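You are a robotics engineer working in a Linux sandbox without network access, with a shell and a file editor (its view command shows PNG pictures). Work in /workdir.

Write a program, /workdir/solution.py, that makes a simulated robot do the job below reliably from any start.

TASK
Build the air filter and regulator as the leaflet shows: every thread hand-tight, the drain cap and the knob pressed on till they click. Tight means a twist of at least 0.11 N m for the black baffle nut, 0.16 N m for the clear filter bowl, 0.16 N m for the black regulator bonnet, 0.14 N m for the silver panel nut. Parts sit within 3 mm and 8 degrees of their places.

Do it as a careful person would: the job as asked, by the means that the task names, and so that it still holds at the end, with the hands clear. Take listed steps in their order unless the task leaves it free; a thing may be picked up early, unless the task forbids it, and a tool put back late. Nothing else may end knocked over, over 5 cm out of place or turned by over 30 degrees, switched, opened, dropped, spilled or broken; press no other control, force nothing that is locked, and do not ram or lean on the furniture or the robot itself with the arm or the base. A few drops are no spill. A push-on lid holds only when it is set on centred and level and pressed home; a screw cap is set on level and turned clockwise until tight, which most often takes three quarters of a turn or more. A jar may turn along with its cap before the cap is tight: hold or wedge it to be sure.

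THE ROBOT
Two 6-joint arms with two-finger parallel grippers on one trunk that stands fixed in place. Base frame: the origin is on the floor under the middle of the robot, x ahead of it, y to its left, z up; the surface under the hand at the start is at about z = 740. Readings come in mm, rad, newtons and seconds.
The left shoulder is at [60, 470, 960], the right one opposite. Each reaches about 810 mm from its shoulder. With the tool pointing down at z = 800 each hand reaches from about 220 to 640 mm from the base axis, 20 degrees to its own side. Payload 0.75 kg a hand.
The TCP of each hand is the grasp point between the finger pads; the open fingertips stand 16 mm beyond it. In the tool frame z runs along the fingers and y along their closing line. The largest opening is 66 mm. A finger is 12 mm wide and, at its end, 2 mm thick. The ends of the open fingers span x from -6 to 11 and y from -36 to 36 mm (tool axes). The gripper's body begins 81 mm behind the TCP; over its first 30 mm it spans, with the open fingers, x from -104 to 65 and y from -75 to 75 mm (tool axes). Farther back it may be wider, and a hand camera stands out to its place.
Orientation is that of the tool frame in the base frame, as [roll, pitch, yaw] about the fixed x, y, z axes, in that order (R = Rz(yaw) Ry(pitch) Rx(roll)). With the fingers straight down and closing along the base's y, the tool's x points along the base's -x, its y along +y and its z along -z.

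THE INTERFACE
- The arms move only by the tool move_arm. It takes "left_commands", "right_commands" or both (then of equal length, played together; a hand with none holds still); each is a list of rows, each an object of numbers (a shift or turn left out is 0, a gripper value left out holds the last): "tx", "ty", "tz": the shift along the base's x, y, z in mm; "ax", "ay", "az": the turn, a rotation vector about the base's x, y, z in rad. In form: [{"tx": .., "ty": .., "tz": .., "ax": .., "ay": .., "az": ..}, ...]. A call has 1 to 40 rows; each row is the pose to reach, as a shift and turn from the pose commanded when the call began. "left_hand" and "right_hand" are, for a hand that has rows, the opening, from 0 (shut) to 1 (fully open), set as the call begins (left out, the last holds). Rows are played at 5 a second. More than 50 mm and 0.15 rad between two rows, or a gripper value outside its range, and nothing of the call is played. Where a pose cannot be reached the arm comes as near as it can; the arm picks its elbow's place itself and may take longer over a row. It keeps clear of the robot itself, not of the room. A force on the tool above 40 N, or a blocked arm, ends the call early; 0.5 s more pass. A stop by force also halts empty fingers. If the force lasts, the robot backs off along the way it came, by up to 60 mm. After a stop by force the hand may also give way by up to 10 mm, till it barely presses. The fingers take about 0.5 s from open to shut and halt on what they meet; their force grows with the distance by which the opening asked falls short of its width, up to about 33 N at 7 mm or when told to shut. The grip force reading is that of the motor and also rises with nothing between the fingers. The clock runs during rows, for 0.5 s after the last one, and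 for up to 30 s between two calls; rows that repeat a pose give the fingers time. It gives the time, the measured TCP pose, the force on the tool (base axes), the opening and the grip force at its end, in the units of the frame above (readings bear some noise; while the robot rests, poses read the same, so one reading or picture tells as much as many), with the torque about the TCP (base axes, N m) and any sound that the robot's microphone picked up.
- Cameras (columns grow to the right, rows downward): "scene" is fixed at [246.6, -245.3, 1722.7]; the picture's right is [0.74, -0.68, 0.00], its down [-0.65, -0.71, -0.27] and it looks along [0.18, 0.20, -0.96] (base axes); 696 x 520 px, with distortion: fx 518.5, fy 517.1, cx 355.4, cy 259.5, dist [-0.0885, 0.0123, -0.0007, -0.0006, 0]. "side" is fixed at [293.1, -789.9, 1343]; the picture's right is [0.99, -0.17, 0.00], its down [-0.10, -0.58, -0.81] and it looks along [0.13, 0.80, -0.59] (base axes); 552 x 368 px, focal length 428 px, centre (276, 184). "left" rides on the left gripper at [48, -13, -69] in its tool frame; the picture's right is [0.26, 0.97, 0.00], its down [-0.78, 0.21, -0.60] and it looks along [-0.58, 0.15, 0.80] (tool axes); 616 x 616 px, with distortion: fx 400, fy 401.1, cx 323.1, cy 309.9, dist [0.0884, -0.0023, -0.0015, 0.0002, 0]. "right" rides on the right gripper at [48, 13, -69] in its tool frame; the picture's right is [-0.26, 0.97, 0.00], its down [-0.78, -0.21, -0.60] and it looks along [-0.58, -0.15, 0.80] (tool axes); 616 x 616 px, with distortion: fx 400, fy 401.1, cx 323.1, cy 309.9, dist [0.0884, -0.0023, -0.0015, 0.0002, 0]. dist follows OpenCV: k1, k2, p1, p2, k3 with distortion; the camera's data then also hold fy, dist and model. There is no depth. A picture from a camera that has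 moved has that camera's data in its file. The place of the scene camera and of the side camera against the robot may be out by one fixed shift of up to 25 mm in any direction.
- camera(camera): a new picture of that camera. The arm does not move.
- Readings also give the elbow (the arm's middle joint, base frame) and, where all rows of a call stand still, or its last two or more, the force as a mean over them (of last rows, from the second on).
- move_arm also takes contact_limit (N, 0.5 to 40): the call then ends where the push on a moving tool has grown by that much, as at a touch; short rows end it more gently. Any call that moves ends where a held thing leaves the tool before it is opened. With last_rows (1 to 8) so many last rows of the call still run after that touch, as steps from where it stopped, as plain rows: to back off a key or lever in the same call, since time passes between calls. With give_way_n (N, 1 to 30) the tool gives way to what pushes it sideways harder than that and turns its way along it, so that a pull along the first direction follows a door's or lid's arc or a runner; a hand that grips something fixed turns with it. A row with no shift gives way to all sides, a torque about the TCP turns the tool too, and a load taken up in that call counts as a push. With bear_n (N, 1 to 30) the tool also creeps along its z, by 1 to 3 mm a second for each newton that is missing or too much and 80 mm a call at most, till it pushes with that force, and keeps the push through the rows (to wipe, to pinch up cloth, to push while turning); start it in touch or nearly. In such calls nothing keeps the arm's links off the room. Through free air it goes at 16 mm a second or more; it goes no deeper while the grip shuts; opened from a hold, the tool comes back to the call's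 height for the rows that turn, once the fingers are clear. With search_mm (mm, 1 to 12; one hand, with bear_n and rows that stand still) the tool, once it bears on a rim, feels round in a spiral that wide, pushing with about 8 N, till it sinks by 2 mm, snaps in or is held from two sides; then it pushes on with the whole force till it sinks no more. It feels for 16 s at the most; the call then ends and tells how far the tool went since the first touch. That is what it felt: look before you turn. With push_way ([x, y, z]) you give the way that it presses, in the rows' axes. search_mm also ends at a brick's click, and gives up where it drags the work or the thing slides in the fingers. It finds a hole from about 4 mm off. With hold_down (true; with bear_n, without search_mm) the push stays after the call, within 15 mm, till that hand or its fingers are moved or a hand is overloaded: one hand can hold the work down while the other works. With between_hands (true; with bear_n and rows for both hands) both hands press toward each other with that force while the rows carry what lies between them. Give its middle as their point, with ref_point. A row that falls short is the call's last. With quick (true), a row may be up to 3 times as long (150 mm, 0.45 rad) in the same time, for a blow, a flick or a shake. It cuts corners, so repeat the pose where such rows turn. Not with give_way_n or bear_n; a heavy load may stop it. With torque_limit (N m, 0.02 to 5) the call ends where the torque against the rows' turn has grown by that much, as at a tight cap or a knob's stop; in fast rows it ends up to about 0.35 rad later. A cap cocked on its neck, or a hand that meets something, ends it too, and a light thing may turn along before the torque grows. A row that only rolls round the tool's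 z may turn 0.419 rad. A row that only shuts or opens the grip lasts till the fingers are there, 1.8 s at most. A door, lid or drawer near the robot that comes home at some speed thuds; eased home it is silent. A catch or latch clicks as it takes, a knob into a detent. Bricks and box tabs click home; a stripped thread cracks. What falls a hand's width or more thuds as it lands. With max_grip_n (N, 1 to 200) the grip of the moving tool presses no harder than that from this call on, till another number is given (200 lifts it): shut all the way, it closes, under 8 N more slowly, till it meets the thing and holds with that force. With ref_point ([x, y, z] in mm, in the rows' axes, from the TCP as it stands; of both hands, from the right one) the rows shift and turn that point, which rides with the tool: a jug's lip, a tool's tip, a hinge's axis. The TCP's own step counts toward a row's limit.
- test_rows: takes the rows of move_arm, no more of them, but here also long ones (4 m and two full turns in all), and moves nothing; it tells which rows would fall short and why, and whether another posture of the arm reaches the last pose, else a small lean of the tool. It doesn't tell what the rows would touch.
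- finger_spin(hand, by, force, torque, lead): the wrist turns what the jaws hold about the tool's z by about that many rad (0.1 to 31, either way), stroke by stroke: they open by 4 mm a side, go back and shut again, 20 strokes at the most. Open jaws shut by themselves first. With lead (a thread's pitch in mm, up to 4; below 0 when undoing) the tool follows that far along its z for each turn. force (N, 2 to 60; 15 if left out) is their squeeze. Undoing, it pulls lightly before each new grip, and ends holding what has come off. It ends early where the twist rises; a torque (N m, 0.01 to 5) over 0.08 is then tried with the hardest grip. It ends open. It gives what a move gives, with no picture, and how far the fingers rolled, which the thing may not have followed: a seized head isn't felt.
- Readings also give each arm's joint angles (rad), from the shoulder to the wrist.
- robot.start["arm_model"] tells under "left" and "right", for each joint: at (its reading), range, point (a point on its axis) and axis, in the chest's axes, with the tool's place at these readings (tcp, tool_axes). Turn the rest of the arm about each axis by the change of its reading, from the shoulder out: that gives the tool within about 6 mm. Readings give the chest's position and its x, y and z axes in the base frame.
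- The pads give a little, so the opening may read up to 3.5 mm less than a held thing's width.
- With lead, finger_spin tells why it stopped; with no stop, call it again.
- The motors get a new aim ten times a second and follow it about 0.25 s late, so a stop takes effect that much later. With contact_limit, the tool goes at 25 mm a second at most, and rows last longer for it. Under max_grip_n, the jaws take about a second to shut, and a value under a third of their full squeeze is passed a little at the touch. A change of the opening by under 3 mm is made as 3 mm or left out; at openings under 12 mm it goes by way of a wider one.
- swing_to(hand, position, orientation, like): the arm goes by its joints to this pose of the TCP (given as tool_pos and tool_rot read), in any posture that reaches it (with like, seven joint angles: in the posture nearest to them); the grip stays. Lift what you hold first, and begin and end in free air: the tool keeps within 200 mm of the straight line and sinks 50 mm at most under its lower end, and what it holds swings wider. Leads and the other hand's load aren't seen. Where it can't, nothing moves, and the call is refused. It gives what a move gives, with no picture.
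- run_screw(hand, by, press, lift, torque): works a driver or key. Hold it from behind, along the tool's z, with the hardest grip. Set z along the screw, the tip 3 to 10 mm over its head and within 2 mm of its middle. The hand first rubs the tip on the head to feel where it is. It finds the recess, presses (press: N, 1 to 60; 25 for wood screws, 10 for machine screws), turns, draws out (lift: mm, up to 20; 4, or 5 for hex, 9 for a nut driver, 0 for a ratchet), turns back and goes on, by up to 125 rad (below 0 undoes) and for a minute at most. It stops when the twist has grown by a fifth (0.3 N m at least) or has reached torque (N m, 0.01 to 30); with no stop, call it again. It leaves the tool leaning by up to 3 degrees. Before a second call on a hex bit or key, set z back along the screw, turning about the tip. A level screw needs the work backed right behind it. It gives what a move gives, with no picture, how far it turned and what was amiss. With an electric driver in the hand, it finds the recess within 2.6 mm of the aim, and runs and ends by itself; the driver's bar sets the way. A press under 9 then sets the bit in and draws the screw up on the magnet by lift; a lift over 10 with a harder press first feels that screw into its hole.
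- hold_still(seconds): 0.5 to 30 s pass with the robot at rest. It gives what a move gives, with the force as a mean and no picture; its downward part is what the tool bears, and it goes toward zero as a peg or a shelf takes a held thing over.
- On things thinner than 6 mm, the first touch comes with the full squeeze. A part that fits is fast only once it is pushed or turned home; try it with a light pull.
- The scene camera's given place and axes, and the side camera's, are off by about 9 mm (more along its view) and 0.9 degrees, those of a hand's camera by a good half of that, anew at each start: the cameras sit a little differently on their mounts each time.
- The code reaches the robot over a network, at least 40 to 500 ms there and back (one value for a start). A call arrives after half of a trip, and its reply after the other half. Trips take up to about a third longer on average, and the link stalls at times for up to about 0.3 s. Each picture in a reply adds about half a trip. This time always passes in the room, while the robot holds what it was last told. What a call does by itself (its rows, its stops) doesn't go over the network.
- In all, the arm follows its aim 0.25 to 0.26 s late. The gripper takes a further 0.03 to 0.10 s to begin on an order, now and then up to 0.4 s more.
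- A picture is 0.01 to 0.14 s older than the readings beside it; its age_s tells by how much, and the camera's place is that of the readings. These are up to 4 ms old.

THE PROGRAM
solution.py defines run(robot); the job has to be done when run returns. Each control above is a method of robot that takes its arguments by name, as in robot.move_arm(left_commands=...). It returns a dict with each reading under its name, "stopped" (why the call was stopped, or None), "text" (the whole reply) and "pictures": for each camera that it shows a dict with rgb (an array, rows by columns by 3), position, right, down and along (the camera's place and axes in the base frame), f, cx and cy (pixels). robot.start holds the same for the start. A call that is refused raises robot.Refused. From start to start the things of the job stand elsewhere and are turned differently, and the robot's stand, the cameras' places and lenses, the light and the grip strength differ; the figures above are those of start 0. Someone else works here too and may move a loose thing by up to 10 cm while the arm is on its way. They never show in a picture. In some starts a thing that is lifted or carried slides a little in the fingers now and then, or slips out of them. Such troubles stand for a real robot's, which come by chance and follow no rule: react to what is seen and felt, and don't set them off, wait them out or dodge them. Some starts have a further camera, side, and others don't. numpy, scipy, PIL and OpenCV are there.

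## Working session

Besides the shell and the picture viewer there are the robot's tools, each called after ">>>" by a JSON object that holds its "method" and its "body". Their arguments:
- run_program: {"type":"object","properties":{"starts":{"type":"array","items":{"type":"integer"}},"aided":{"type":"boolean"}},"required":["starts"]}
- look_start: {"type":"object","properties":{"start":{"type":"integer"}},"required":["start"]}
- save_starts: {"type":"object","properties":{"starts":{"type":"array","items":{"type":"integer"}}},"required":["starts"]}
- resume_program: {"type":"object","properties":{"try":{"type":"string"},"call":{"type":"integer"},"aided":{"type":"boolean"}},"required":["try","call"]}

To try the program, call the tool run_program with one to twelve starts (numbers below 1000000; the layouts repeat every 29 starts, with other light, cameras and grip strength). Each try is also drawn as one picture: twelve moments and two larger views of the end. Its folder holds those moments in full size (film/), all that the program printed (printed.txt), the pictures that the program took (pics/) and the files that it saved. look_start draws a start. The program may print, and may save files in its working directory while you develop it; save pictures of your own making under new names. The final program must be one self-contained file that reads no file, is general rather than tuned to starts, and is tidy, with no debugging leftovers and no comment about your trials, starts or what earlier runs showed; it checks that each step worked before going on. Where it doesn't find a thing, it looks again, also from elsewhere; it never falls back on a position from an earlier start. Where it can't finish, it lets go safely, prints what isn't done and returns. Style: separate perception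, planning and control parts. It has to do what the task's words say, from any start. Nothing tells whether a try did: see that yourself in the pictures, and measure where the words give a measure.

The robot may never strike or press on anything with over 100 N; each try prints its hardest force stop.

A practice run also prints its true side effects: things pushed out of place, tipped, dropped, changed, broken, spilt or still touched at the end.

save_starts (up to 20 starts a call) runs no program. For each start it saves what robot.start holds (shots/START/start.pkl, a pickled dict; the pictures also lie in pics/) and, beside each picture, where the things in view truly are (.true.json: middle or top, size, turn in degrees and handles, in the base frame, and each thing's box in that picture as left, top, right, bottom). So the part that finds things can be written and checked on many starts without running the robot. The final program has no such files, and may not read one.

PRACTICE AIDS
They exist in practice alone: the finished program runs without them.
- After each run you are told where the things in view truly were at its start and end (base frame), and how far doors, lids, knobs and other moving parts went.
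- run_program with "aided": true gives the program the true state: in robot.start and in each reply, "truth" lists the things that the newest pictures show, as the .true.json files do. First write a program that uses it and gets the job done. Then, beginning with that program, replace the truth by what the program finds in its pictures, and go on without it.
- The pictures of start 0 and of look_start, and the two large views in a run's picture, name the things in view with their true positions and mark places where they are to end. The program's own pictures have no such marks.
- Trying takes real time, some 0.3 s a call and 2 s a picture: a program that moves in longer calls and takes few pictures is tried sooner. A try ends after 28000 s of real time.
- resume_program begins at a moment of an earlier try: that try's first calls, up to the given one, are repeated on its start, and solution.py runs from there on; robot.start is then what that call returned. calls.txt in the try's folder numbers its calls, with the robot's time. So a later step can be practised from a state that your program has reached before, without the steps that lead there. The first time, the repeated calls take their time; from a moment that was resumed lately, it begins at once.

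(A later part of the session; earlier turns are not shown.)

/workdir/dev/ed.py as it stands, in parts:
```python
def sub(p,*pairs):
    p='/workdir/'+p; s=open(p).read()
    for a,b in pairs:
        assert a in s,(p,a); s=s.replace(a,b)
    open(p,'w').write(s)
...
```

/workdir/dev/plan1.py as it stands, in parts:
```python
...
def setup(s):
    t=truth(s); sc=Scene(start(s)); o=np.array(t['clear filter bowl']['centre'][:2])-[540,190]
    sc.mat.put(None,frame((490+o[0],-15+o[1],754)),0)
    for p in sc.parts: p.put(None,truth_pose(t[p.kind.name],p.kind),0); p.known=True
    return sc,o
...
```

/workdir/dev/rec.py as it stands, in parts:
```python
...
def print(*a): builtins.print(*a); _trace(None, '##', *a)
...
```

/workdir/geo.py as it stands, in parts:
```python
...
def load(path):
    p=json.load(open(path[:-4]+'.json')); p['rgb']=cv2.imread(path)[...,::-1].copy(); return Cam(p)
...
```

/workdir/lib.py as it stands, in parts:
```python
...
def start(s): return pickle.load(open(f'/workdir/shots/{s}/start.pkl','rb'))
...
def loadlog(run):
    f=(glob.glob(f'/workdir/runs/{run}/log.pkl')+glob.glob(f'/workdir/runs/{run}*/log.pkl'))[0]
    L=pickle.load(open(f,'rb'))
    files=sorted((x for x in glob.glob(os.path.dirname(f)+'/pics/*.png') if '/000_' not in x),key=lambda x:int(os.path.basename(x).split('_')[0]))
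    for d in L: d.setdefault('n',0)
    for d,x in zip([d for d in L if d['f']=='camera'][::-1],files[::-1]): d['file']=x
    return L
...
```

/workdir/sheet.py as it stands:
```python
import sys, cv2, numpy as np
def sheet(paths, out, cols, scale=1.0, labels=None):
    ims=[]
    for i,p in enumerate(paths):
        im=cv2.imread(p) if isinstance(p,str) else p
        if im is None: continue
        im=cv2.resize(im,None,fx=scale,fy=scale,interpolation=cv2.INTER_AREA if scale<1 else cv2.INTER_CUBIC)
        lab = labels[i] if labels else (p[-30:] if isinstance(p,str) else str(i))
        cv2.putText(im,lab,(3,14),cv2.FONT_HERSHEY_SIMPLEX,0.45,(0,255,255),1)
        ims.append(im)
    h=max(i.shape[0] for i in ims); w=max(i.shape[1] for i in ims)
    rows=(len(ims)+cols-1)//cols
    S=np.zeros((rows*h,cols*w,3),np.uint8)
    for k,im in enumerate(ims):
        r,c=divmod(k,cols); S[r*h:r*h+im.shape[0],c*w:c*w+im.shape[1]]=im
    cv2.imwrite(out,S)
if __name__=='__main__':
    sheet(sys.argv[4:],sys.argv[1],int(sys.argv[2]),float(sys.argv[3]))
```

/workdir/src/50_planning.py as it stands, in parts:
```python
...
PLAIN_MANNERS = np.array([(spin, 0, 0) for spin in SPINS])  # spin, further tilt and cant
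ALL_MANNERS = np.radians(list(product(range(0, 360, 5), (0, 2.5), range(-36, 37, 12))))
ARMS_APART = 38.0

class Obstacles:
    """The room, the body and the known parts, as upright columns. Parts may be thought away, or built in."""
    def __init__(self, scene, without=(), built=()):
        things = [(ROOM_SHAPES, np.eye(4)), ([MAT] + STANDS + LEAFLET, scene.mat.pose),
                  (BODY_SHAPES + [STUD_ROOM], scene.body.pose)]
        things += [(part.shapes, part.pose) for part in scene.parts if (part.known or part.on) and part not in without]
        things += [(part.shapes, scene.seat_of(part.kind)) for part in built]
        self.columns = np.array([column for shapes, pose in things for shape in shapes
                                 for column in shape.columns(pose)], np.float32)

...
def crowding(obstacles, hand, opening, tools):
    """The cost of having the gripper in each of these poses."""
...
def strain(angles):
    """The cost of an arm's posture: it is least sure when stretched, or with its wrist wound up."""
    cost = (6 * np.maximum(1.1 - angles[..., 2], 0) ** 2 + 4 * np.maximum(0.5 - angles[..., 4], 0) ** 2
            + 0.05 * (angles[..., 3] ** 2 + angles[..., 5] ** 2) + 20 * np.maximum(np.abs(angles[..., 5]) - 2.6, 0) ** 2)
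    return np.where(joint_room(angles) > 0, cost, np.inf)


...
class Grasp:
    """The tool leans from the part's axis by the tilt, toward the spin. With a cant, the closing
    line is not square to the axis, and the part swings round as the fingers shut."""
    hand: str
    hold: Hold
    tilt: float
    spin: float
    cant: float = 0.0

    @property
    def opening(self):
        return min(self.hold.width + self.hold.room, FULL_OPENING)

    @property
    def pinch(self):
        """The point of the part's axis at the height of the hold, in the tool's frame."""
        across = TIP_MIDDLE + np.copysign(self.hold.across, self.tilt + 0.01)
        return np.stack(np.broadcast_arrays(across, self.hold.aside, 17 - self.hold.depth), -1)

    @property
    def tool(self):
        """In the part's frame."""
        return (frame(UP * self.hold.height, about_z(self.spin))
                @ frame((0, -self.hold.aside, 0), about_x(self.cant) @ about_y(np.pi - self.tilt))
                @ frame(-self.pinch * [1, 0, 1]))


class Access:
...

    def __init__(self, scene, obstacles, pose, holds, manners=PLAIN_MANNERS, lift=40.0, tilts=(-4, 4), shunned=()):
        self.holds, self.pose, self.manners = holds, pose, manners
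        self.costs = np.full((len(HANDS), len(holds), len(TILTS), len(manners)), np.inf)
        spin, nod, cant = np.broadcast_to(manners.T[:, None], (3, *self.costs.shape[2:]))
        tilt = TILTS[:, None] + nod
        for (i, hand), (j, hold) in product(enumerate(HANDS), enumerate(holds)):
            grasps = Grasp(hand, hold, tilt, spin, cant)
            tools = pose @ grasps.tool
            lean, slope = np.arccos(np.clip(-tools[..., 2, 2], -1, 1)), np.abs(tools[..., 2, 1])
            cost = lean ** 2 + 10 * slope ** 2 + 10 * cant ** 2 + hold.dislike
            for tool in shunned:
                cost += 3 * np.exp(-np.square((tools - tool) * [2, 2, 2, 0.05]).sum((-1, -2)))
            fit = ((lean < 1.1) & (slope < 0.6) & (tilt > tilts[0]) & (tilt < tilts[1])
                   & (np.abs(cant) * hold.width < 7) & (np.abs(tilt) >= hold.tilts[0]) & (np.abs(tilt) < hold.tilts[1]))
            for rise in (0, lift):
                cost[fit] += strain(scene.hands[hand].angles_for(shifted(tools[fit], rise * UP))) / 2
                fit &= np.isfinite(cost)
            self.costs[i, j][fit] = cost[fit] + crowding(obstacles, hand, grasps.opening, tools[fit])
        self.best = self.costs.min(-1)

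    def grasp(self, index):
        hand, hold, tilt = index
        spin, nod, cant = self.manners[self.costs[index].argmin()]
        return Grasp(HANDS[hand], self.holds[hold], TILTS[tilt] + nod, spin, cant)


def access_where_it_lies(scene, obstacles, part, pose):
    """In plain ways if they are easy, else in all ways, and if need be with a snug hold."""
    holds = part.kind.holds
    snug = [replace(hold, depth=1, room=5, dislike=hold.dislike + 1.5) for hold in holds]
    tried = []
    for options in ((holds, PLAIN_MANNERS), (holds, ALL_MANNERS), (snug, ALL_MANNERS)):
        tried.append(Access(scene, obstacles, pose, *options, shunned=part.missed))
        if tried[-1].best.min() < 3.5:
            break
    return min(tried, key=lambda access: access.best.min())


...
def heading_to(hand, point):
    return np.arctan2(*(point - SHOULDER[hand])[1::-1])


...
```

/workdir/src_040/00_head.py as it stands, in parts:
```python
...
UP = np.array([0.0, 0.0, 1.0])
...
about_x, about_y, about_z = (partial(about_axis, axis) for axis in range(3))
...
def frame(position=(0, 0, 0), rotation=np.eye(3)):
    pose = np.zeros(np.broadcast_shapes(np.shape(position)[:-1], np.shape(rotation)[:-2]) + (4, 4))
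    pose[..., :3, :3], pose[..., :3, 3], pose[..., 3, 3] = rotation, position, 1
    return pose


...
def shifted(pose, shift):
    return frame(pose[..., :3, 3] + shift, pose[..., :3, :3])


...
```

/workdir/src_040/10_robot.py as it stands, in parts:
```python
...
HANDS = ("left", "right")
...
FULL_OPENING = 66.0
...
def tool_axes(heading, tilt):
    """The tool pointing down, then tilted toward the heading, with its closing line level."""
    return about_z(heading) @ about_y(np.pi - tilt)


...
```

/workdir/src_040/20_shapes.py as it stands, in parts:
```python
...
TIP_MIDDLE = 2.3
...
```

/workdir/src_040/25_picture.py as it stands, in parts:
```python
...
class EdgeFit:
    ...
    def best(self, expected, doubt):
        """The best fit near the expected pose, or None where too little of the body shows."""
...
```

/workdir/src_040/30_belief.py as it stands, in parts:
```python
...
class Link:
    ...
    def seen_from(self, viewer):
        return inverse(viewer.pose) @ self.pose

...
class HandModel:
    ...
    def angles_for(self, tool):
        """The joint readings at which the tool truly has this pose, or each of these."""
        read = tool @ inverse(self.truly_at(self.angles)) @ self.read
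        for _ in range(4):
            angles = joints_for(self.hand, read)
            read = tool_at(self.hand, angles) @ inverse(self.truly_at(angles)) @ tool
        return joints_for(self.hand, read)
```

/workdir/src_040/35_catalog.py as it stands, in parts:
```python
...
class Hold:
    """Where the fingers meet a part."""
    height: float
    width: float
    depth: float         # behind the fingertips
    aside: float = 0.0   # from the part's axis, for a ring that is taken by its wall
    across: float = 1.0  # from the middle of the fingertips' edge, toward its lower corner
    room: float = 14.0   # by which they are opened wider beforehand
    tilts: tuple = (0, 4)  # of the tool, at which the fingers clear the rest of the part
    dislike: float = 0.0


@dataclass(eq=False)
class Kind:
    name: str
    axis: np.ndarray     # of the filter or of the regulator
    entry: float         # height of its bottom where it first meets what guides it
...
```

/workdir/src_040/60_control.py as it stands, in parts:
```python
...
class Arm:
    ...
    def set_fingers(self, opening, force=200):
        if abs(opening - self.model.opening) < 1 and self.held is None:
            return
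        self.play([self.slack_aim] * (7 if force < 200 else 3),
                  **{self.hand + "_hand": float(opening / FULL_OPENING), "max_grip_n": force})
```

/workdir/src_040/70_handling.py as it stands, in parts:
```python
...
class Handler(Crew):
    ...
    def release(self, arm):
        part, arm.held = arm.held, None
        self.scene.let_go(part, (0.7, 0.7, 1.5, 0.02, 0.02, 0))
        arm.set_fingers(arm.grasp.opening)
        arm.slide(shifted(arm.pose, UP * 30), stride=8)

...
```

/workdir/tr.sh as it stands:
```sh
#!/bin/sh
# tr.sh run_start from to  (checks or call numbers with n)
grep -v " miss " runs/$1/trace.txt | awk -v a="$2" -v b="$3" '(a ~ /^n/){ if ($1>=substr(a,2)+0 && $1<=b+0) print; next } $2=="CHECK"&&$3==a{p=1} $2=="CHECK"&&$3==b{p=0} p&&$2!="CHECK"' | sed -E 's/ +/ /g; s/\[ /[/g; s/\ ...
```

```bash
cd /workdir && cat lib.py | head -80; cat > /tmp/a.py <<'E'
exec(open('lib.py').read())
L=loadlog('040_start2')
np.set_printoptions(suppress=True, linewidth=200, precision=2)
for n in list(range(965,981))+list(range(1003,1008))+list(range(1140,1150)):
    d=L[n]; r=d['r']
    if d['f']=='camera': print(n,'cam'); continue
    k=d['k']
    print(n, len(k.get('right_commands',[])), k.get('right_hand'), k.get('max_grip_n'), np.array(r['right_tool_pos']), np.array(r['right_tool_rot']), 'w',r['right_grip_width'],'F',np.array(r['right_ft_force']),'T',np.array(r['right_wrist_torque']))
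E
python3 - < /tmp/a.py
```

```text
import glob as _g, json, pickle, glob, time, sys, os
for _f in sorted(_g.glob('/workdir/src/*.py')): exec(compile(open(_f).read(),_f,'exec'))
sys.path.insert(0,'/workdir')
from sheet import sheet
np.set_printoptions(suppress=True,linewidth=200,precision=2)
def truth(s):
    th={}
    for f in glob.glob(f'/workdir/shots/{s}/pics/*.true.json'):
        for t in json.load(open(f))['things']: th[t['name']]=t
    return th
def start(s): return pickle.load(open(f'/workdir/shots/{s}/start.pkl','rb'))
def draw(pic,uv,k=1,col=(0,255,255),box=None,gamma=0.7,im=None):
    if box is None: box=(0,0,pic.rgb.shape[1],pic.rgb.shape[0])
    if im is None:
        a=np.pad(pic.rgb,((400,400),(400,400),(0,0)))[box[1]+400:box[3]+400,box[0]+400:box[2]+400,::-1]
        im=cv2.resize((255*(a/255.)**gamma).astype('u1'),None,fx=k,fy=k,interpolation=cv2.INTER_CUBIC)
    for u,v in np.asarray(uv).reshape(-1,2):
        if abs(u)<5000 and abs(v)<5000: cv2.circle(im,(int(round(((u-box[0]+.5)*k-.5)*16)),int(round(((v-box[1]+.5)*k-.5)*16))),10 if k<2 else 16,col,-1,cv2.LINE_AA,4)
    return im
def loadlog(run):
    f=(glob.glob(f'/workdir/runs/{run}/log.pkl')+glob.glob(f'/workdir/runs/{run}*/log.pkl'))[0]
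    L=pickle.load(open(f,'rb'))
    files=sorted((x for x in glob.glob(os.path.dirname(f)+'/pics/*.png') if '/000_' not in x),key=lambda x:int(os.path.basename(x).split('_')[0]))
    for d in L: d.setdefault('n',0)
    for d,x in zip([d for d in L if d['f']=='camera'][::-1],files[::-1]): d['file']=x
    return L
def picof(d,cam=None):
    cam=cam or d['k']['camera']; p=dict(d['r']['pictures'][cam])
    p['rgb']=cv2.imread(d['file'])[...,::-1].copy(); return Picture(p)
def wire(pic,T,corners,im,k=1,col=(0,255,255)):
    c=np.asarray(corners,float)
    for i in range(len(c)):
        for j in range(i):
            if (np.abs(c[i]-c[j])>1e-6).sum()==1:
                P=pic.project(apply(T,np.linspace(c[i],c[j],8)))
                cv2.polylines(im,[np.rint((P+.5)*k).astype(np.int32)],False,col,1,cv2.LINE_AA)
    return im
def box_corners(low, high): return np.array(list(product(*zip(low, high))), float)
def truth_pose(t, kind):
    a, b = np.radians(t['yaw']), np.radians(t['tilt'])
    up = np.array([np.cos(a) * np.sin(b), np.sin(a) * np.sin(b), np.cos(b)])
    return pointing(np.array(t['centre']) - up * kind.height / 2, up)
def fitsheet(run,sel,k=1,half=None,cols=5,scale=1.,L=None,dots=True,acc=None,gamma=.7):
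    """sel: call numbers (or filter); crops about the fitted parts"""
    L=L or loadlog(run); ims,lab=acc or ([],[]); last={}
    for d in L:
        if d['f']!='camera': continue
        last[d['k']['camera']]=d; d['own']=[]
        for f in d['fits']:
            h=hand_of(f); last[h]['own'].append(f)
    for d in L:
        if d['f']!='camera' or not (sel(d) if callable(sel) else d['n'] in sel): continue
        h=d['k']['camera']; pic=picof(d); F=[f for f in d['own'] if f['name'] not in('body','mat')]; box=None
        if half and F: c=pic.project(F[-1]['pose'][:3,3] if not len(F[-1]['px']) else np.r_[0,0,1.]).astype(int) if not len(F[-1]['px']) else F[-1]['px'].mean(0).astype(int); box=(c[0]-half,c[1]-half,c[0]+half,c[1]+half)
        elif half: continue
        im=draw(pic,[],k,box=box,gamma=gamma)
        for f in d['own'] if dots else (): im=draw(pic,f['px'],k,(0,255,255) if f['name'] in('body','mat') else (0,0,255),box,im=im)
        ims.append(im); lab.append('%d%s '%(d['n'],h[0])+' '.join('%s %.2f/%.0f'%(f['name'].split()[-1][:4],f['support'] or 0,f['surprise'] or 0) for f in d['own'] if f['name']!='mat'))
    sheet(ims,'/workdir/v/a.png',cols,scale,lab)
def survey_views(s,run='012'):
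    L=pickle.load(open('/workdir/runs/%s_start%d/log.pkl'%(run,s),'rb')); V=[]
    for d in L:
        if d['f']=='camera' and d['k']['camera']!='scene' and d.get('fits'):
            h=d['k']['camera']; p=dict(d['r']['pictures'][h]); p['rgb']=cv2.imdecode(p['rgb'],-1); f=d['fits'][0]
            cam=f['body']@inverse(f['pose']); fix=cam@inverse(f['camera'])
            V.append(dict(n=d['n'],hand=h,pic=Picture(p),camera=cam,body=f['body'],support=f['support'],tools={k:((fix if k==h else np.eye(4))@t,o) for k,(t,o) in f['tools'].items()}))
    return V
class _L:
    def __init__(s,**k): vars(s).update(k)
def view_scene(v,s=None):
    sc=Scene(start(0)); sc.mat.put(None,v.get('mat',v['body']),0); sc.body.put(sc.mat,inverse(sc.mat.pose)@v['body'],0)
    for h,m in sc.hands.items():
        t,o=v['tools'][h]; m.tool.put(None,t,0); m.tool.shapes=finger_shapes(round(o,1))
        if h==v['hand']: m.camera.put(None,v['camera'],0)
    return sc
def scene_of(d,unknown=()):
    """the scene as believed at a camera call (after its body fit)"""
    f=d['fits'][0]; h=d['k']['camera']
    ok=f['name']=='body' and f['support'] and f['support']>.6
    cam=f['body']@inverse(f['pose']) if ok else f['camera']; fix=cam@inverse(f['camera'])
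965 3 0.9151515151515152 200 [479.6   2.7 877.8] [-3.13  0.74  2.96] w 60.0 F [ 6.4 12.4 -1.1] T [-0.07  0.07 -0.13]
966 22 None None [489.3 -12.1 867.2] [-3.07  0.65 -1.15] w 60.0 F [-15.4 -11.8   0.1] T [ 0.09 -0.18 -0.16]
967 cam
968 7 0.0 22.629310344827587 [489.6 -12.8 867. ] [-3.07  0.65 -1.15] w 43.9 F [-1.7 -0.7  0.1] T [ 0.17 -0.2  -0.17]
969 4 None None [486.6 -13.1 869. ] [-3.05  0.66 -1.48] w 43.9 F [10.5  6.   1.4] T [-0.1   0.16  0.17]
970 4 None None [483.5 -11.3 872.3] [-3.04  0.69 -1.83] w 44.2 F [8.7 6.  1.9] T [-0.14  0.2   0.13]
971 4 None None [480.4  -6.1 876. ] [-3.06  0.71 -2.2 ] w 44.2 F [4.8 5.1 0. ] T [-0.29  0.31 -0.01]
972 4 None None [477.2  -0.9 877.2] [-3.09  0.73 -2.57] w 43.9 F [ -9.9 -13.3   4.3] T [0.2  0.13 0.12]
973 3 None None [478.    1.8 877.8] [-3.1   0.73 -2.93] w 44.2 F [ -9.1 -14.9   4.6] T [0.22 0.03 0.23]
974 3 None None [480.1   2.7 878.4] [-3.1   0.73  3.  ] w 44.4 F [ -8.6 -17.3   2.7] T [ 0.07 -0.09  0.5 ]
975 3 0.9151515151515152 200 [479.8   2.2 877.5] [-3.11  0.73  2.98] w 60.5 F [ 2.5  3.4 -0.6] T [ 0.04 -0.02  0.01]
976 22 None None [489.  -11.  866.2] [-3.07  0.65 -1.15] w 60.5 F [-15.5 -10.4   0.8] T [ 0.16 -0.13 -0.21]
977 cam
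978 7 0.0 22.629310344827587 [489.3 -11.4 866.2] [-3.07  0.65 -1.15] w 43.9 F [-1.5 -1.3 -0.3] T [ 0.05 -0.2  -0.05]
979 4 None None [486.7 -10.8 875.4] [-3.04  0.67 -1.48] w 30.1 F [-6.8 -5.6 -0.2] T [ 0.15 -0.28 -0.23]
980 0 None 200 [486.7 -10.8 875.4] [-3.04  0.67 -1.48] w 30.1 F [-7.9 -5.6  0.8] T [ 0.17 -0.27 -0.23]
1003 4 None None [477.7   1.  879.4] [-3.11  0.74 -2.93] w 60.0 F [ -6.8 -12.3   1.6] T [ 0.18 -0.03  0.1 ]
1004 3 None None [479.4   3.1 879. ] [-3.13  0.73  2.98] w 60.0 F [ -8.9 -16.1   0.4] T [ 0.08 -0.07  0.14]
1005 22 None None [490.  -13.  869.2] [-3.06  0.65 -1.14] w 60.0 F [-15.8 -10.8   0.7] T [ 0.16 -0.13 -0.15]
1006 7 0.0 22.629310344827587 [489.9 -13.1 869.6] [-3.06  0.65 -1.13] w 43.9 F [15.8 10.5  2.8] T [-0.21  0.22  0.2 ]
1007 4 None None [486.4 -10.7 875.5] [-3.03  0.67 -1.48] w 30.1 F [-6.3 -4.  -0.4] T [ 0.15 -0.31 -0.18]
1140 3 None None [479.2   2.  874.4] [-3.11  0.73  2.99] w 60.0 F [ -8.6 -15.3   0.4] T [ 0.07 -0.11  0.11]
1141 22 None None [489.9 -11.8 863.6] [-3.07  0.65 -1.14] w 60.0 F [-17.  -11.1  -0.2] T [ 0.16 -0.11 -0.15]
1142 7 0.0 22.629310344827587 [489.8 -12.2 863.6] [-3.07  0.64 -1.14] w 44.2 F [-13.6  -9.9   0.6] T [ 0.17 -0.12 -0.14]
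1143 4 None None [486.8 -19.7 865.8] [-3.04  0.64 -1.46] w 43.9 F [ 5.5 -3.1  2.5] T [-0.29  0.39  0.69]
1144 3 0.9151515151515152 200 [486.  -18.9 866. ] [-3.04  0.65 -1.46] w 60.0 F [-4.7 -2.7 -1.4] T [ 0.12 -0.12 -0.18]
1145 6 None None [488.4 -12.5 865.4] [-3.07  0.65 -1.15] w 60.0 F [-15.5 -10.1   0.3] T [ 0.13 -0.11 -0.16]
1146 cam
1147 7 0.0 22.629310344827587 [489.6 -12.8 863.3] [-3.06  0.65 -1.14] w 43.9 F [ 9.   8.3 -0.1] T [ 0.04 -0.17 -0.1 ]
1148 4 None None [486.8 -19.7 865.2] [-3.04  0.64 -1.47] w 43.9 F [ 5.4 -4.   2.1] T [-0.14  0.54  0.66]
1149 3 0.9151515151515152 200 [485.9 -17.4 865.8] [-3.04  0.65 -1.47] w 59.8 F [-0.3  0.5 -1. ] T [ 0.13 -0.13 -0.16]
```

```bash
cd /workdir && cat > /tmp/a.py <<'E'
exec(open('lib.py').read())
np.set_printoptions(suppress=True, linewidth=200, precision=1)
import re
for run in sorted(glob.glob('runs/040_*'))+sorted(glob.glob('runs/039_*')):
    L=pickle.load(open(run+'/log.pkl','rb'))
    tr=open(run+'/trace.txt').read().split('\n')
    S=[(int(l.split()[0]),l.split()[2],l) for l in tr if ' stroke ' in l]
    E=[int(l.split()[0]) for l in tr if ' tight ' in l or '##' in l and 'Setback' in l]
    for n,h,l in S:
        e=min([x for x in E if x>n],default=n)
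        if 'w46' not in l and 'w22' not in l: continue
        z=[];z0=None
        for i in range(n+1,e+1):
            d=L[i]
            if d['f']!='move_arm': continue
            if z0 is None and len(d['k'].get(h+'_commands',[])) in (3,4) and h+'_hand' not in d['k'] and abs(d['k'][h+'_commands'][-1]['az'])>.2:
                z0=[x for x in L[:i] if x['f']!='camera'][-1]['r'][h+'_tool_pos'][2]
            if d['k'].get(h+'_hand')==0: z.append(d['r'][h+'_tool_pos'][2])
        if z0 is not None: print(run[5:],l[:34],np.array(z)-z0)
E
python3 - < /tmp/a.py | cut -c1-190
```

```text
040_start10 381 stroke right h9/w22/r14 t35 s1 [-0.4 -0.3 -0.4 -0.5  0.4 -2.1 -1.2 -1.5 -2.4 -5.3 -2.6 -5.  -2.8 -5.  -3.8 -4.5 -7.9 -5.5 -5.9 -7.2 -6.7 -6.4]
040_start10 945 stroke right h4/w46/r14 t10 s1 [-0.6  0.8  1.7 -1.3 -1.5 -0.7 -4.8 -3.4 -3.6 -3.4]
040_start11 373 stroke left h9/w22/r14 t30 s20 [ 0.1  0.4 -0.5  0.9 -0.8  0.5 -2.5 -2.6 -4.3 -4.1 -7.1 -5.4 -5.4 -2.3 -5.  -5.5 -5.7 -6.3 -6.8]
040_start11 871 stroke right h4/w46/r14 t20 s1 [ 0.1  0.2  0.  -0.7 -1.8 -1.7 -3.4 -3.6 -4.1 -5.1]
040_start19 386 stroke left h9/w22/r14 t30 s20 [ 1.4 -0.2 -2.8 -0.3 -1.9 -1.3 -2.6 -1.2 -4.  -2.8 -3.5 -3.6 -2.8 -3.2 -4.8 -6.3 -4.4 -6.3 -6.1]
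040_start19 882 stroke right h4/w46/r14 t20 s1 [ 2.3  1.9 -0.2 -1.3 -0.9 -1.4 -1.9 -2.5 -4.  -5.2]
040_start2 396 stroke left h9/w22/r14 t20 s20 [-4.7 -3.1 -2.7 -3.1 -3.5 -4.7 -4.  -3.5 -4.5 -4.3 -5.1 -4.9 -5.3 -6.3 -6.8 -7.2 -8.3 -7.6 -8.3]
040_start2 896 stroke right h4/w46/r14 t40 s1 [-0.2 -1.   0.6  0.1 -2.8 -3.1 -1.7 -1.6 -4.1 -4.9]
040_start2 991 stroke right h4/w46/r14 t40 s1 [4.8]
040_start2 1019 stroke right h4/w46/r14 t40 s [2.6]
040_start2 1045 stroke right h4/w46/r14 t40 s [0.5]
040_start2 1072 stroke right h4/w46/r14 t40 s [-1.9]
040_start2 1101 stroke right h4/w46/r14 t40 s [-0.2]
040_start2 1129 stroke right h4/w46/r14 t40 s [-2.6 -2.9]
040_start24 361 stroke right h9/w22/r14 t35 s1 [ 0.   0.1 -1.2 -0.9  0.4  0.5 -0.2 -1.7 -3.5 -4.3 -3.4 -4.2 -2.9 -4.1 -4.4 -5.5 -5.2 -6.1 -5.7]
040_start24 891 stroke right h4/w46/r14 t10 s1 [ 1.8  1.4  1.3 -0.7  0.2 -0.5 -1.7 -3.  -3.4 -3.9]
040_start27 394 stroke left h9/w22/r14 t40 s10 [-0.2  0.2 -1.8 -0.2 -0.5 -0.4 -2.7 -1.3 -2.7  3.6 -2.4 -1.9 -1.9 -3.1 -2.9 -4.1 -3.5 -4.1 -5.4 -5.1 -5.6]
040_start27 985 stroke right h4/w46/r14 t40 s1 [-0.8  1.2 -1.7 -2.6  1.5 -2.2 -3.7 -5.8 -8.9 -3.5]
040_start28 365 stroke left h9/w22/r14 t20 s20 [-2.  -2.2 -2.1 -3.  -2.2 -2.3 -3.1 -4.6 -4.  -3.9 -4.6 -5.2 -5.  -5.6 -6.2 -5.7 -7.  -7.3 -8.5]
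040_start28 846 stroke right h4/w46/r14 t40 s1 [-0.1  1.2 -0.2 -1.  -0.9 -2.4 -0.9 -2.9 -3.1 -3.8 -3.9]
040_start5 356 stroke left h9/w22/r14 t40 s10 [ 0.5  0.6  1.9  0.7  1.2 -1.3 -0.8 -1.6  0.  -2.4 -3.1 -2.8 -2.9 -4.8 -3.2 -3.7 -5.8 -4.5 -6.1 -6.6 -6.1 -7.4]
040_start5 936 stroke right h4/w46/r14 t35 s1 [ 1.7  3.8  2.3  2.2  0.6  1.3  4.  -1.6 -0.5 -3.7 -1.2 -1.4]
040_start5 1056 stroke right h4/w46/r14 t35 s [0.8 0.6]
039_start0 335 stroke right h9/w22/r14 t40 s1 [-1.  -2.9 -4.4 -1.9 -3.3  0.1 -5.3 -5.  -0.9 -3.6 -5.2 -3.8 -4.  -6.  -6.4 -6.  -7.3 -6.6 -7.9 -8.2]
039_start0 872 stroke right h4/w46/r14 t10 s1 [ 1.4  1.1  0.4  2.   0.5 -0.9 -1.2 -2.2 -0.8 -3.8]
039_start13 331 stroke left h9/w22/r14 t30 s20 [ 0.6  0.  -0.1 -2.7 -0.7 -0.1  0.7 -1.8 -2.  -2.4 -3.1 -3.6 -1.  -2.6 -3.3 -4.9 -4.6 -4.8 -5.2]
039_start13 833 stroke right h4/w46/r14 t20 s1 [5.7]
039_start13 859 stroke right h4/w46/r14 t20 s1 [ 3.8  1.8  1.4  0.4  1.6  0.8  2.2 -1.7  0.2 -3.7]
039_start20 402 stroke right h9/w22/r14 t35 s1 [ 0.9 -0.9 -0.2  0.2 -0.4 -2.6 -1.8 -1.6 -0.3 -1.6 -1.6 -1.8 -1.8 -2.6 -2.6 -3.  -4.2 -4.  -3.9 -4.9 -5.5 -4.2]
039_start20 972 stroke right h4/w46/r14 t10 s1 [-1.5 -2.1 -0.2 -1.7 -2.3 -3.1 -1.9 -4.2 -3.6 -5.7]
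039_start22 357 stroke right h9/w22/r14 t40 s1 [-2.1 -1.2 -2.6 -2.8 -2.  -3.5 -3.2 -3.3 -2.9 -4.  -4.4 -3.9 -4.1 -4.4 -4.9 -5.1 -5.1 -5.1 -5.9]
039_start22 886 stroke right h4/w46/r14 t10 s1 [ 0.2  0.2 -1.  -1.2 -1.3 -1.4 -0.8 -3.2 -1.9 -3.9]
039_start3 385 stroke right h9/w22/r14 t20 s1 [ 0.4  1.   0.9 -2.   0.1 -1.3 -0.3 -0.5 -1.7 -2.2 -3.7 -2.4 -3.4 -4.5 -5.7 -4.8 -5.5 -5.6 -6.4]
039_start3 912 stroke right h4/w46/r14 t0 s10 [ 0.6 -0.2  0.6 -1.4 -2.1 -2.6 -3.  -4.  -4.3 -4.7]
039_start4 393 stroke left h9/w22/r14 t20 s20 [-2.9 -1.4 -1.1 -2.4 -2.1 -0.9 -1.8 -1.7 -1.6 -2.  -2.5 -2.9 -3.6 -5.5 -4.9 -5.1 -6.5 -7.  -6.9]
039_start4 872 stroke right h4/w46/r14 t10 s1 [-0.6 -0.4  1.  -1.3 -0.4 -1.8 -2.7 -3.4 -2.8 -3.5]
039_start6 401 stroke left h9/w22/r14 t35 s30 [-1.9 -1.9  0.6  1.1 -2.3 -6.1 -0.1 -2.8 -3.8 -2.5 -5.8 -6.9 -4.6 -7.1 -5.1 -6.1 -7.2 -5.2 -6. ]
039_start6 1370 stroke right h4/w46/r14 t45 s [-5.7 -4.7 -6.1 -4.8 -1.7 -2.8 -3.3 -5.  -4.8 -1.4 -2.9 -2.3 -5.4 -5.  -3.8 -2.6 -5.  -2.4 -4.7 -5.6 -4.5 -5.  -1.  -3.3 -2.5 -1.9 -5.1 -3.1 -4.
 -5.  -5.  -4.6 -4.5 -5.  -5.6]
039_start9 493 stroke left h9/w22/r14 t30 s20 [-0.7  1.5  1.3  0.9  1.   1.  -1.3 -2.  -0.2 -4.2 -1.4 -0.8 -3.6 -2.4 -3.3 -4.1 -4.1 -5.4 -6.3]
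```

```bash
cd /workdir && cat dev/ed.py; cat dev/plan2.py; sed -n '/^def finger_shapes/,$p' src/20_shapes.py; grep -n "GRIPPER_SHAPES\|TIP_MIDDLE" src/20_shapes.py; python3 - <<'E'
import pickle
s=pickle.load(open('/workdir/shots/16/start.pkl','rb'))
for j in s['arm_model']['right'].get('joints',[]): print(j)
E
```

```text
def sub(p,*pairs):
    p='/workdir/'+p; s=open(p).read()
    for a,b in pairs:
        assert a in s,(p,a); s=s.replace(a,b)
    open(p,'w').write(s)
def between(p,a,b,new):
    p='/workdir/'+p; s=open(p).read(); i=s.index(a); j=s.index(b,i) if b else len(s); open(p,'w').write(s[:i]+new+s[j:])
exec(open('dev/plan1.py').read())
def show(r): return ">".join("%s%d%s%s/%.0f"%(x.take.hand[0],round(np.degrees(x.take.tilt)),"c%d"%round(np.degrees(x.take.cant)) if x.take.cant else "","w" if x.take.hold.dislike else "",x.cost) for x in r)
def sweep2(starts,thr=7):
  for s in starts:
    sc,o=setup(s); out=[]; t0=time.time(); nm=lambda p:p.kind.name.split()[-2][:2]+p.kind.name.split()[-1][:4]
    for p in sc.parts:
        r=plan_clearing(sc,p)
        if r: out.append('['+nm(p)+':'+show([r])+']'); p.put(None,r.goal.pose,0)
    t1=time.time()
    for p in sc.parts:
        R=[]
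        while len(R)<5:
            r=plan_carry(sc,p)
            if r is None: out.append(nm(p)+':NONE'); break
            R.append(r); p.put(None,r.goal.pose,0)
            if r.to_seat: break
        if len(R)>1 or R and R[0].cost>thr: out.append(nm(p)+':'+show(R))
        p.put(None,sc.seat_of(p.kind),0)
    print(s,o,'%.0f+%.0fs'%(t1-t0,time.time()-t1),' '.join(out),flush=True)
def finger_shapes(opening):
    """Both fingers in the tool frame."""
    shapes = []
    for side in (1, -1):
        blade, knuckle, edges = ((np.array(corners) + [0, opening / 2, 0]) * [1, side, 1]
                                 for corners in (FINGER_BLADE, FINGER_KNUCKLE, FINGER_EDGES))
        shapes += [Hull(blade, [(start, end, np.zeros(3)) for start, end in edges]), Hull(knuckle)]
    return shapes
200:TIP_MIDDLE = 2.3
207:GRIPPER_SHAPES = {hand: [
```

```bash
cd /workdir && sed -n 192,216p src/20_shapes.py; cat dev/plan1.py | head -30; python3 - <<'E'
import pickle
s=pickle.load(open('/workdir/shots/16/start.pkl','rb'))
print(str(s['arm_model']['right'])[:1200])
E
W=150 sh tr.sh 040_start16 n1 90; W=150 sh tr.sh 040_start5 n1 90
```

```text
        return np.vstack([self.corners, between[firsts]])


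def prism(section, low, high):
    """A hull with this section in x and z, from low to high in y."""
    return Hull([(x, y, z) for x, z in section for y in (low, high)])


TIP_MIDDLE = 2.3
FINGER_BLADE = [(7.2, 0, 17), (7.2, 1.7, 17), (-2.55, 0, 16.8), (-2.55, 1.7, 16.8), (18, 25, -38),
                (18, 5, -38), (-30, 8, -58), (-30, 28, -58), (10, 8, -66)]
FINGER_KNUCKLE = [(15, 4, -28), (15, 23, -28), (24, 4, -36), (24, 25, -36), (27, 4, -47),
                  (27, 26, -47), (23, 5, -75), (23, 26, -75), (-22, 5, -75), (-22, 26, -75)]
FINGER_EDGES = [((7.2, 0, 17), (-2.55, -0.1, 16.8)), ((-2.55, -0.1, 16.8), (-18.5, 4.33, -26.6)),
                ((7.2, 1.7, 17), (11.85, 12.25, -6.6))]
GRIPPER_SHAPES = {hand: [
    prism([(-22, -75), (24, -75), (24, -103), (-22, -103)], -75, 75),
    prism([(54, -69), (64, -81), (47, -94), (41, -77)], 3 * SENSE[hand], 24 * SENSE[hand]),
    prism([(-60, -105), (-100, -100), (-112, -128), (-75, -141)], -23, 23),
    prism([(-35, -103), (26, -103), (26, -215), (-35, -215)], -30, 30)] for hand in HANDS}
FOREARM_SHAPE = prism([(-30, 25), (30, 25), (30, -FOREARM), (-30, -FOREARM)], -30, 30)


@lru_cache(maxsize=64)
def finger_shapes(opening):
from lib import *
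def setup(s):
    t=truth(s); sc=Scene(start(s)); o=np.array(t['clear filter bowl']['centre'][:2])-[540,190]
    sc.mat.put(None,frame((490+o[0],-15+o[1],754)),0)
    for p in sc.parts: p.put(None,truth_pose(t[p.kind.name],p.kind),0); p.known=True
    return sc,o
def sweep(starts,thr=6.5):
  for s in starts:
    sc,o=setup(s); out=[]; t0=time.time()
    for p in sc.parts:
        r=plan_route(sc,p); nm=p.kind.name.split()[-2][:2]+p.kind.name.split()[-1][:4]
        if r is None: out.append(nm+':NONE')
        elif len(r)>1 or r[0].cost>thr: out.append(nm+':'+'>'.join('%s%d/%.0f'%(x.take.hand[0],round(np.degrees(x.take.tilt)),x.cost) for x in r))
        p.put(None,sc.seat_of(p.kind),0)
    print(s,o,'%.0fs'%(time.time()-t0),' '.join(out),flush=True)
{'at': [0.58311, 0.09355, 0.0, 1.42314, 0.00192, 1.63747, 0.58102], 'range': [[-3.05433, 3.05433], [-1.81514, 1.22173], [0.0, 0.0], [0.03491, 3.10669], [-3.05433, 3.05433], [-1.8326, 2.19911], [-3.05433, 3.05433]], 'point': [[60.0, -470.0, -48.0], [60.0, -470.0, 0.0], [60.0, -470.0, 0.0], [132.9, -421.9, 293.1], [299.6, -311.9, 304.0], [382.9, -257.0, 309.4], [381.7, -257.5, 204.6]], 'axis': [[0.0, 0.0, 1.0], [-0.5507, 0.8347, 0.0], [0.0, 0.0, 0.0], [-0.5507, 0.8347, 0.0], [0.8335, 0.5499, 0.0541], [-0.5508, 0.8347, 0.0019], [-0.0115, -0.0053, -0.9999]], 'slides': [False, False, False, False, False, False, False], 'tcp': [380.7, -258.0, 109.6], 'tool_axes': [[-0.9999, -0.0015, 0.0108], [-0.0015, 1.0, -0.0053], [-0.0107, -0.0053, -0.9999]]}
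45 found bonnet 0.59 e9
48 found diaphragm 0.78 e6
48 carry diaphragm False 12 right h10/w14/r8 t-25 s340 c0 [93.6 118.2 -1.8 0. -0. ]
60 pick right h10/w14/r8 t-25 s190 c-24 11.6
61 ## !! 61 move_arm stopped in row 5 (right hand): the held thing left the tool [reset]
61 ## Setback, diaphragm: stopped in row 5 (right hand): the held thing left the tool; the commanded pose is now the measuone
68 CHECK 0
71 found valve spring 0.48 e6
71 carry valve spring True 1.8 right h18/w12/r14 t5 s30 c0 [-156.3 -131. -2.2 -0. 0. ]
84 pick right h18/w12/r14 t5 s20 c0 11.9
86 held 1 [1.8 0.4 0.6 1.2 -7.2 -0.1]
28 found bonnet 0.68 e8
30 found panel nut 0.56 e7
30 carry panel nut False 26.5 right h6/w7/r7 t-30 s130 c0 [92. 45.4 -2.2 -0.1 -0. ]
40 pick right h6/w7/r5 t-27 s185 c-36 5.6
42 held 1 [1.5 -1. -5.3 1. 1.2 0.4]
48 CHECK 0
52 found valve spring 0.48 e6
52 carry valve spring True 2.5 right h18/w12/r14 t20 s40 c0 [-204.6 -105.7 -14.1 -0. 0. ]
62 pick right h18/w12/r14 t20 s20 c0 12.2
64 held 1 [-0.1 -0.1 0.4 -0.2 2.2 0.1]
68 held 1 [0.5 -0. -0.1 0.6 -0.5 -0.2]
71 held 1 [0.6 0.1 -0.3 0.5 -0.9 -0.2]
73 at [0. 0.] [0.9 -0.1 66.3 -0.1 -0.1] None
76 down 57.2 [-1.7 -1.4 53.2 0. -0.2] [-12.3, -10.6, 0.7]
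79 down 54.2 [-0.8 -0.5 53. -0.2 -0.8] [-16.4, -14.6, -1.4]
80 down 51.2 [-0.4 -0.9 51. 0.2 0. ] [-17.1, -14, -0.5]
84 on True [0.2 -0.2 50.7 -0.7 -1. ] TRUE [-6, -1, 50] y-163 t0
84 CHECK on0
84 CHECK 1
87 found bowl seal 0.64 e6
87 carry bowl seal True 6.8 right h3/w3/r10 t50 s70 c0 [-144.8 86.8 4.5 0. -0. ]
```

```bash
cd /workdir && cat > /tmp/a.py <<'E'
exec(open('dev/plan2.py').read())
np.set_printoptions(suppress=True, linewidth=200, precision=1)
for s,name in ((16,'black diaphragm'),(5,'silver panel nut')):
    sc,o=setup(s); p=[p for p in sc.parts if p.kind.name==name][0]
    print(s,o,p.pose[:3,3],p.seen_from(sc.body)[:3,3])
    ob=Obstacles(sc,sc.parts)
    P0=p.pose.copy()
    for dx in (-20,0,20):
        row=[]
        for dy in (-120,-90,-60,-30,-15,0,15,30,60):
            pose=shifted(P0,[dx,dy,0])
            a=access_where_it_lies(sc,ob,p,pose)
            i=np.unravel_index(a.best.argmin(),a.best.shape); g=a.grasp(i)
            row.append('%4.1f %s%3.0f c%3.0f'%(a.best.min(),g.hand[0],*np.degrees([g.tilt,g.cant])))
        print(dx,' | '.join(row))
E
time python3 - < /tmp/a.py
```

```text
16 [  50. -100.] [633.  -45.  751.9] [93.  70.  -2.1]
-20  1.7 r 15 c  0 |  2.9 r 15 c  0 |  3.3 r 18 c 12 |  6.2 r-20 c-12 |  7.1 r 22 c 24 |  inf l-180 c  0 |  4.5 l 55 c-12 |  2.2 l 55 c  0 |  1.1 l 45 c  0
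0  1.2 r 35 c  0 |  1.8 r 25 c  0 |  2.8 r-25 c  0 |  3.9 r-27 c-12 |  5.2 r 40 c-12 |  9.3 r-30 c-24 |  inf l-180 c  0 |  inf l-180 c  0 |  1.5 l 50 c  0
20  1.0 r 30 c  0 |  1.8 r-30 c  0 |  2.3 r-35 c  0 |  3.9 r 50 c  0 |  7.0 r 48 c  0 |  inf l-180 c  0 |  inf l-180 c  0 |  inf l-180 c  0 |  2.9 l 55 c  0
5 [50.  0.] [631.  -18.  752.2] [91.  -3.  -1.8]
-20  0.8 r 30 c  0 |  4.5 r 32 c  0 |  5.0 r 40 c  0 |  6.4 r 50 c  0 | 13.2 r 32 c 24 |  inf l-180 c  0 |  inf l-180 c  0 | 17.0 l 18 c-36 |  5.4 l 50 c  0
0  0.7 r 30 c  0 |  2.6 r 45 c  0 |  4.9 r 48 c  0 |  6.7 r 40 c 12 |  9.0 r-32 c-12 | 16.4 r-40 c-24 | 22.3 l-30 c 36 | 11.7 l-32 c 24 |  5.8 l 52 c  0
20  0.8 r 35 c  0 |  1.2 r 40 c  0 |  2.5 r 50 c  0 |  7.1 r 45 c 12 |  9.2 r-48 c-12 |  inf l-180 c  0 |  inf l-180 c  0 |  inf l-180 c  0 |  6.5 l 50 c-12
real	2m35.967s
user	2m32.023s
sys	0m3.722s
```

```bash
cd /workdir && cat > /tmp/a.py <<'E'
exec(open('dev/plan2.py').read())
np.set_printoptions(suppress=True, linewidth=200, precision=1)
head,lean,roll=(g.ravel() for g in np.meshgrid(np.radians(np.arange(-90,91,10)),np.radians(np.arange(0,66,5)),np.radians(np.arange(-180,180,15))))
def touch(sc,ob,point):
    best=(np.inf,)
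    for h in HANDS:
        R=tool_axes(heading_to(h,point)+head,lean)@about_z(roll)
        tools=frame(point,R)@frame([-TIP_MIDDLE,0,-17])
        cost=lean**2+strain(sc.hands[h].angles_for(tools)); fit=np.isfinite(cost)
        cost[fit]+=crowding(ob,h,0,tools[fit])
        i=cost.argmin()
        best=min(best,(cost[i],h[0],*np.degrees([head[i],lean[i],roll[i]])))
    return best
for s,name in ((16,'black diaphragm'),(5,'silver panel nut')):
    sc,o=setup(s); p=[p for p in sc.parts if p.kind.name==name][0]
    ob=Obstacles(sc,sc.parts)
    P0=p.pose.copy()
    for dx in (-20,0,20):
        row=[]
        for dy in (-30,-15,0,15,30,45,60):
            b=touch(sc,ob,P0[:3,3]+[dx,dy,7])
            row.append('%4.1f %s%3.0f %2.0f %4.0f'%b if len(b)>1 else 'inf')
        print(dx,' | '.join(row))
E
time python3 - < /tmp/a.py
```

```text
-20  2.4 r 30 30   60 |  3.1 r 40 45   60 | inf |  2.6 l-10 55   30 |  1.7 l  0 45  -75 |  1.3 l  0 45   90 |  1.1 l 10 45   90
0  1.6 r 30 40   60 |  2.7 r 30 45   60 | inf | inf | inf |  1.9 l  0 50  -45 |  1.5 l  0 45   90
20  1.9 r 20 40   60 | inf | inf | inf | inf | inf |  3.9 l-10 60  -15
-20  3.5 r 40 50   90 | inf | inf | inf | inf | inf |  2.0 l-30 45 -105
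0  2.3 r 30 50   90 | 10.4 r 20 40 -120 | inf | inf | inf |  3.0 l-20 45  -90 |  1.4 l-20 45  -90
20  2.2 r 20 50   90 | 10.0 r 10 45 -165 | inf | inf | inf |  2.4 l-10 50  -90 |  1.6 l-10 45  -90
real	0m12.826s
user	0m12.542s
sys	0m0.367s
```

```bash
cd /workdir && cat > /tmp/e.py <<'E'
exec(open('dev/ed.py').read())
sub('src/35_catalog.py',
('''    dislike: float = 0.0

''','''    dislike: float = 0.0

    @property
    def opening(self):
        return min(self.width + self.room, FULL_OPENING)

'''))
sub('src/50_planning.py',
('''    line is not square to the axis, and the part swings round as the fingers shut."""''',
'''    line is not square to the axis, and the part swings round as the fingers shut. With a rake (1 or -1),
    the wide open hand stays to that side, and the far finger draws the part in as it shuts."""'''),
('''    cant: float = 0.0

    @property
    def opening(self):
        return min(self.hold.width + self.hold.room, FULL_OPENING)
''','''    cant: float = 0.0
    rake: int = 0

    @property
    def opening(self):
        return FULL_OPENING if self.rake else self.hold.opening
'''),
('''        return (frame(UP * self.hold.height, about_z(self.spin))
                @ frame((0, -self.hold.aside, 0), about_x''','''        aside = self.rake * (self.opening - self.hold.opening) / 2 - self.hold.aside
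        return (frame(UP * self.hold.height, about_z(self.spin))
                @ frame((0, aside, 0), about_x'''),
('''    def __init__(self, scene, obstacles, pose, holds, manners=PLAIN_MANNERS, lift=40.0, tilts=(-4, 4), shunned=()):
        self.holds, self.pose, self.manners = holds, pose, manners''',
'''    def __init__(self, scene, obstacles, pose, holds, manners=PLAIN_MANNERS, rake=0,
                 lift=40.0, tilts=(-4, 4), shunned=()):
        self.holds, self.pose, self.manners, self.rake = holds, pose, manners, rake'''),
('''Grasp(hand, hold, tilt, spin, cant)
''','''Grasp(hand, hold, tilt, spin, cant, rake)
'''),
('''10 * cant ** 2 + hold.dislike
''','''20 * cant ** 2 + hold.dislike + 2 * abs(rake)
'''),
('''(tilt > tilts[0]) & (tilt < tilts[1])
''','''(tilt > tilts[0]) & (tilt < tilts[1]) & (rake * hold.aside <= 0)
'''),
('''TILTS[tilt] + nod, spin, cant)''','''TILTS[tilt] + nod, spin, cant, self.rake)'''),
('''    """In plain ways if they are easy, else in all ways, and if need be with a snug hold."""''',
'''    """In plain ways if they are easy, else in all ways, and if need be with a snug hold or a rake."""'''),
('''    tried = []
    for options in ((holds, PLAIN_MANNERS), (holds, ALL_MANNERS), (snug, ALL_MANNERS)):''',
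'''    rakes = [([replace(hold, room=8) for hold in holds], SQUARE_MANNERS, side) for side in (1, -1)]
    tried = []
    for options in [(holds, PLAIN_MANNERS), (holds, ALL_MANNERS), (snug, ALL_MANNERS)] + rakes:'''),
('''ARMS_APART =''','''SQUARE_MANNERS = ALL_MANNERS[ALL_MANNERS[:, 2] == 0]
ARMS_APART ='''))
sub('src/70_handling.py',('arm.set_fingers(arm.grasp.opening)','arm.set_fingers(arm.grasp.hold.opening)'))
E
python3 - < /tmp/e.py; cat > /tmp/a.py <<'E'
exec(open('dev/plan2.py').read())
np.set_printoptions(suppress=True, linewidth=200, precision=1)
for s,name in ((16,'black diaphragm'),(5,'silver panel nut')):
    sc,o=setup(s); p=[p for p in sc.parts if p.kind.name==name][0]
    ob=Obstacles(sc,[p])
    P0=p.pose.copy()
    for dx in (-6,0,6):
        row=[]
        for dy in (-30,-15,-6,0,6,15,30):
            pose=shifted(P0,[dx,dy,0])
            a=access_where_it_lies(sc,ob,p,pose)
            i=np.unravel_index(a.best.argmin(),a.best.shape); g=a.grasp(i)
            row.append('%4.1f %s%3.0f c%3.0f k%2d h%d'%(a.best.min(),g.hand[0],*np.degrees([g.tilt,g.cant]),g.rake,i[1]))
        print(dx,' | '.join(row))
E
time python3 - < /tmp/a.py
```

```text
-6  5.2 r 42 c  0 k-1 h0 |  9.0 r-22 c-24 k 0 h1 | 10.3 r-25 c-24 k 0 h1 | 11.7 r-27 c-24 k 0 h1 |  inf l-180 c  0 k 0 h0 |  inf l-180 c  0 k 0 h0 |  inf l-180 c  0 k 0 h0
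0  4.3 r-27 c-12 k 0 h0 |  5.7 r 40 c-12 k 0 h1 |  9.8 r-27 c-24 k 0 h1 | 11.1 r-30 c-24 k 0 h1 |  inf l-180 c  0 k 0 h0 |  inf l-180 c  0 k 0 h0 |  inf l-180 c  0 k 0 h0
6  4.0 r 48 c  0 k 0 h1 |  8.4 r-27 c-24 k 0 h1 |  9.4 r-30 c-24 k 0 h1 | 11.3 r-32 c-24 k 0 h1 |  inf l-180 c  0 k 0 h0 |  inf l-180 c  0 k 0 h0 |  inf l-180 c  0 k 0 h0
-6  7.6 r 42 c 12 k 0 h1 |  8.9 r 42 c 12 k 0 h1 | 14.2 r-30 c-24 k 0 h2 | 14.2 r-30 c-24 k 0 h2 | 23.9 r-27 c-36 k 0 h2 | 25.3 l-30 c 36 k 0 h1 | 16.9 l-30 c 24 k 0 h1
0  7.2 r 40 c 12 k 0 h1 |  9.5 r-32 c-12 k 0 h2 | 12.6 r-30 c-24 k 0 h2 | 18.1 r-40 c-24 k 0 h2 | 21.6 r-25 c-36 k 0 h2 | 26.2 l-30 c 36 k 0 h1 | 13.5 l-32 c 24 k 0 h1
6  7.2 r 42 c 12 k 0 h1 |  9.2 r-42 c-12 k 0 h2 | 12.5 r-45 c-24 k 0 h2 | 20.7 r-20 c-36 k 0 h2 | 25.4 r-22 c-36 k 0 h2 | 25.7 l-30 c 36 k 0 h1 | 13.3 l-35 c 24 k 0 h1
real	3m21.421s
user	3m2.524s
sys	0m18.669s
```

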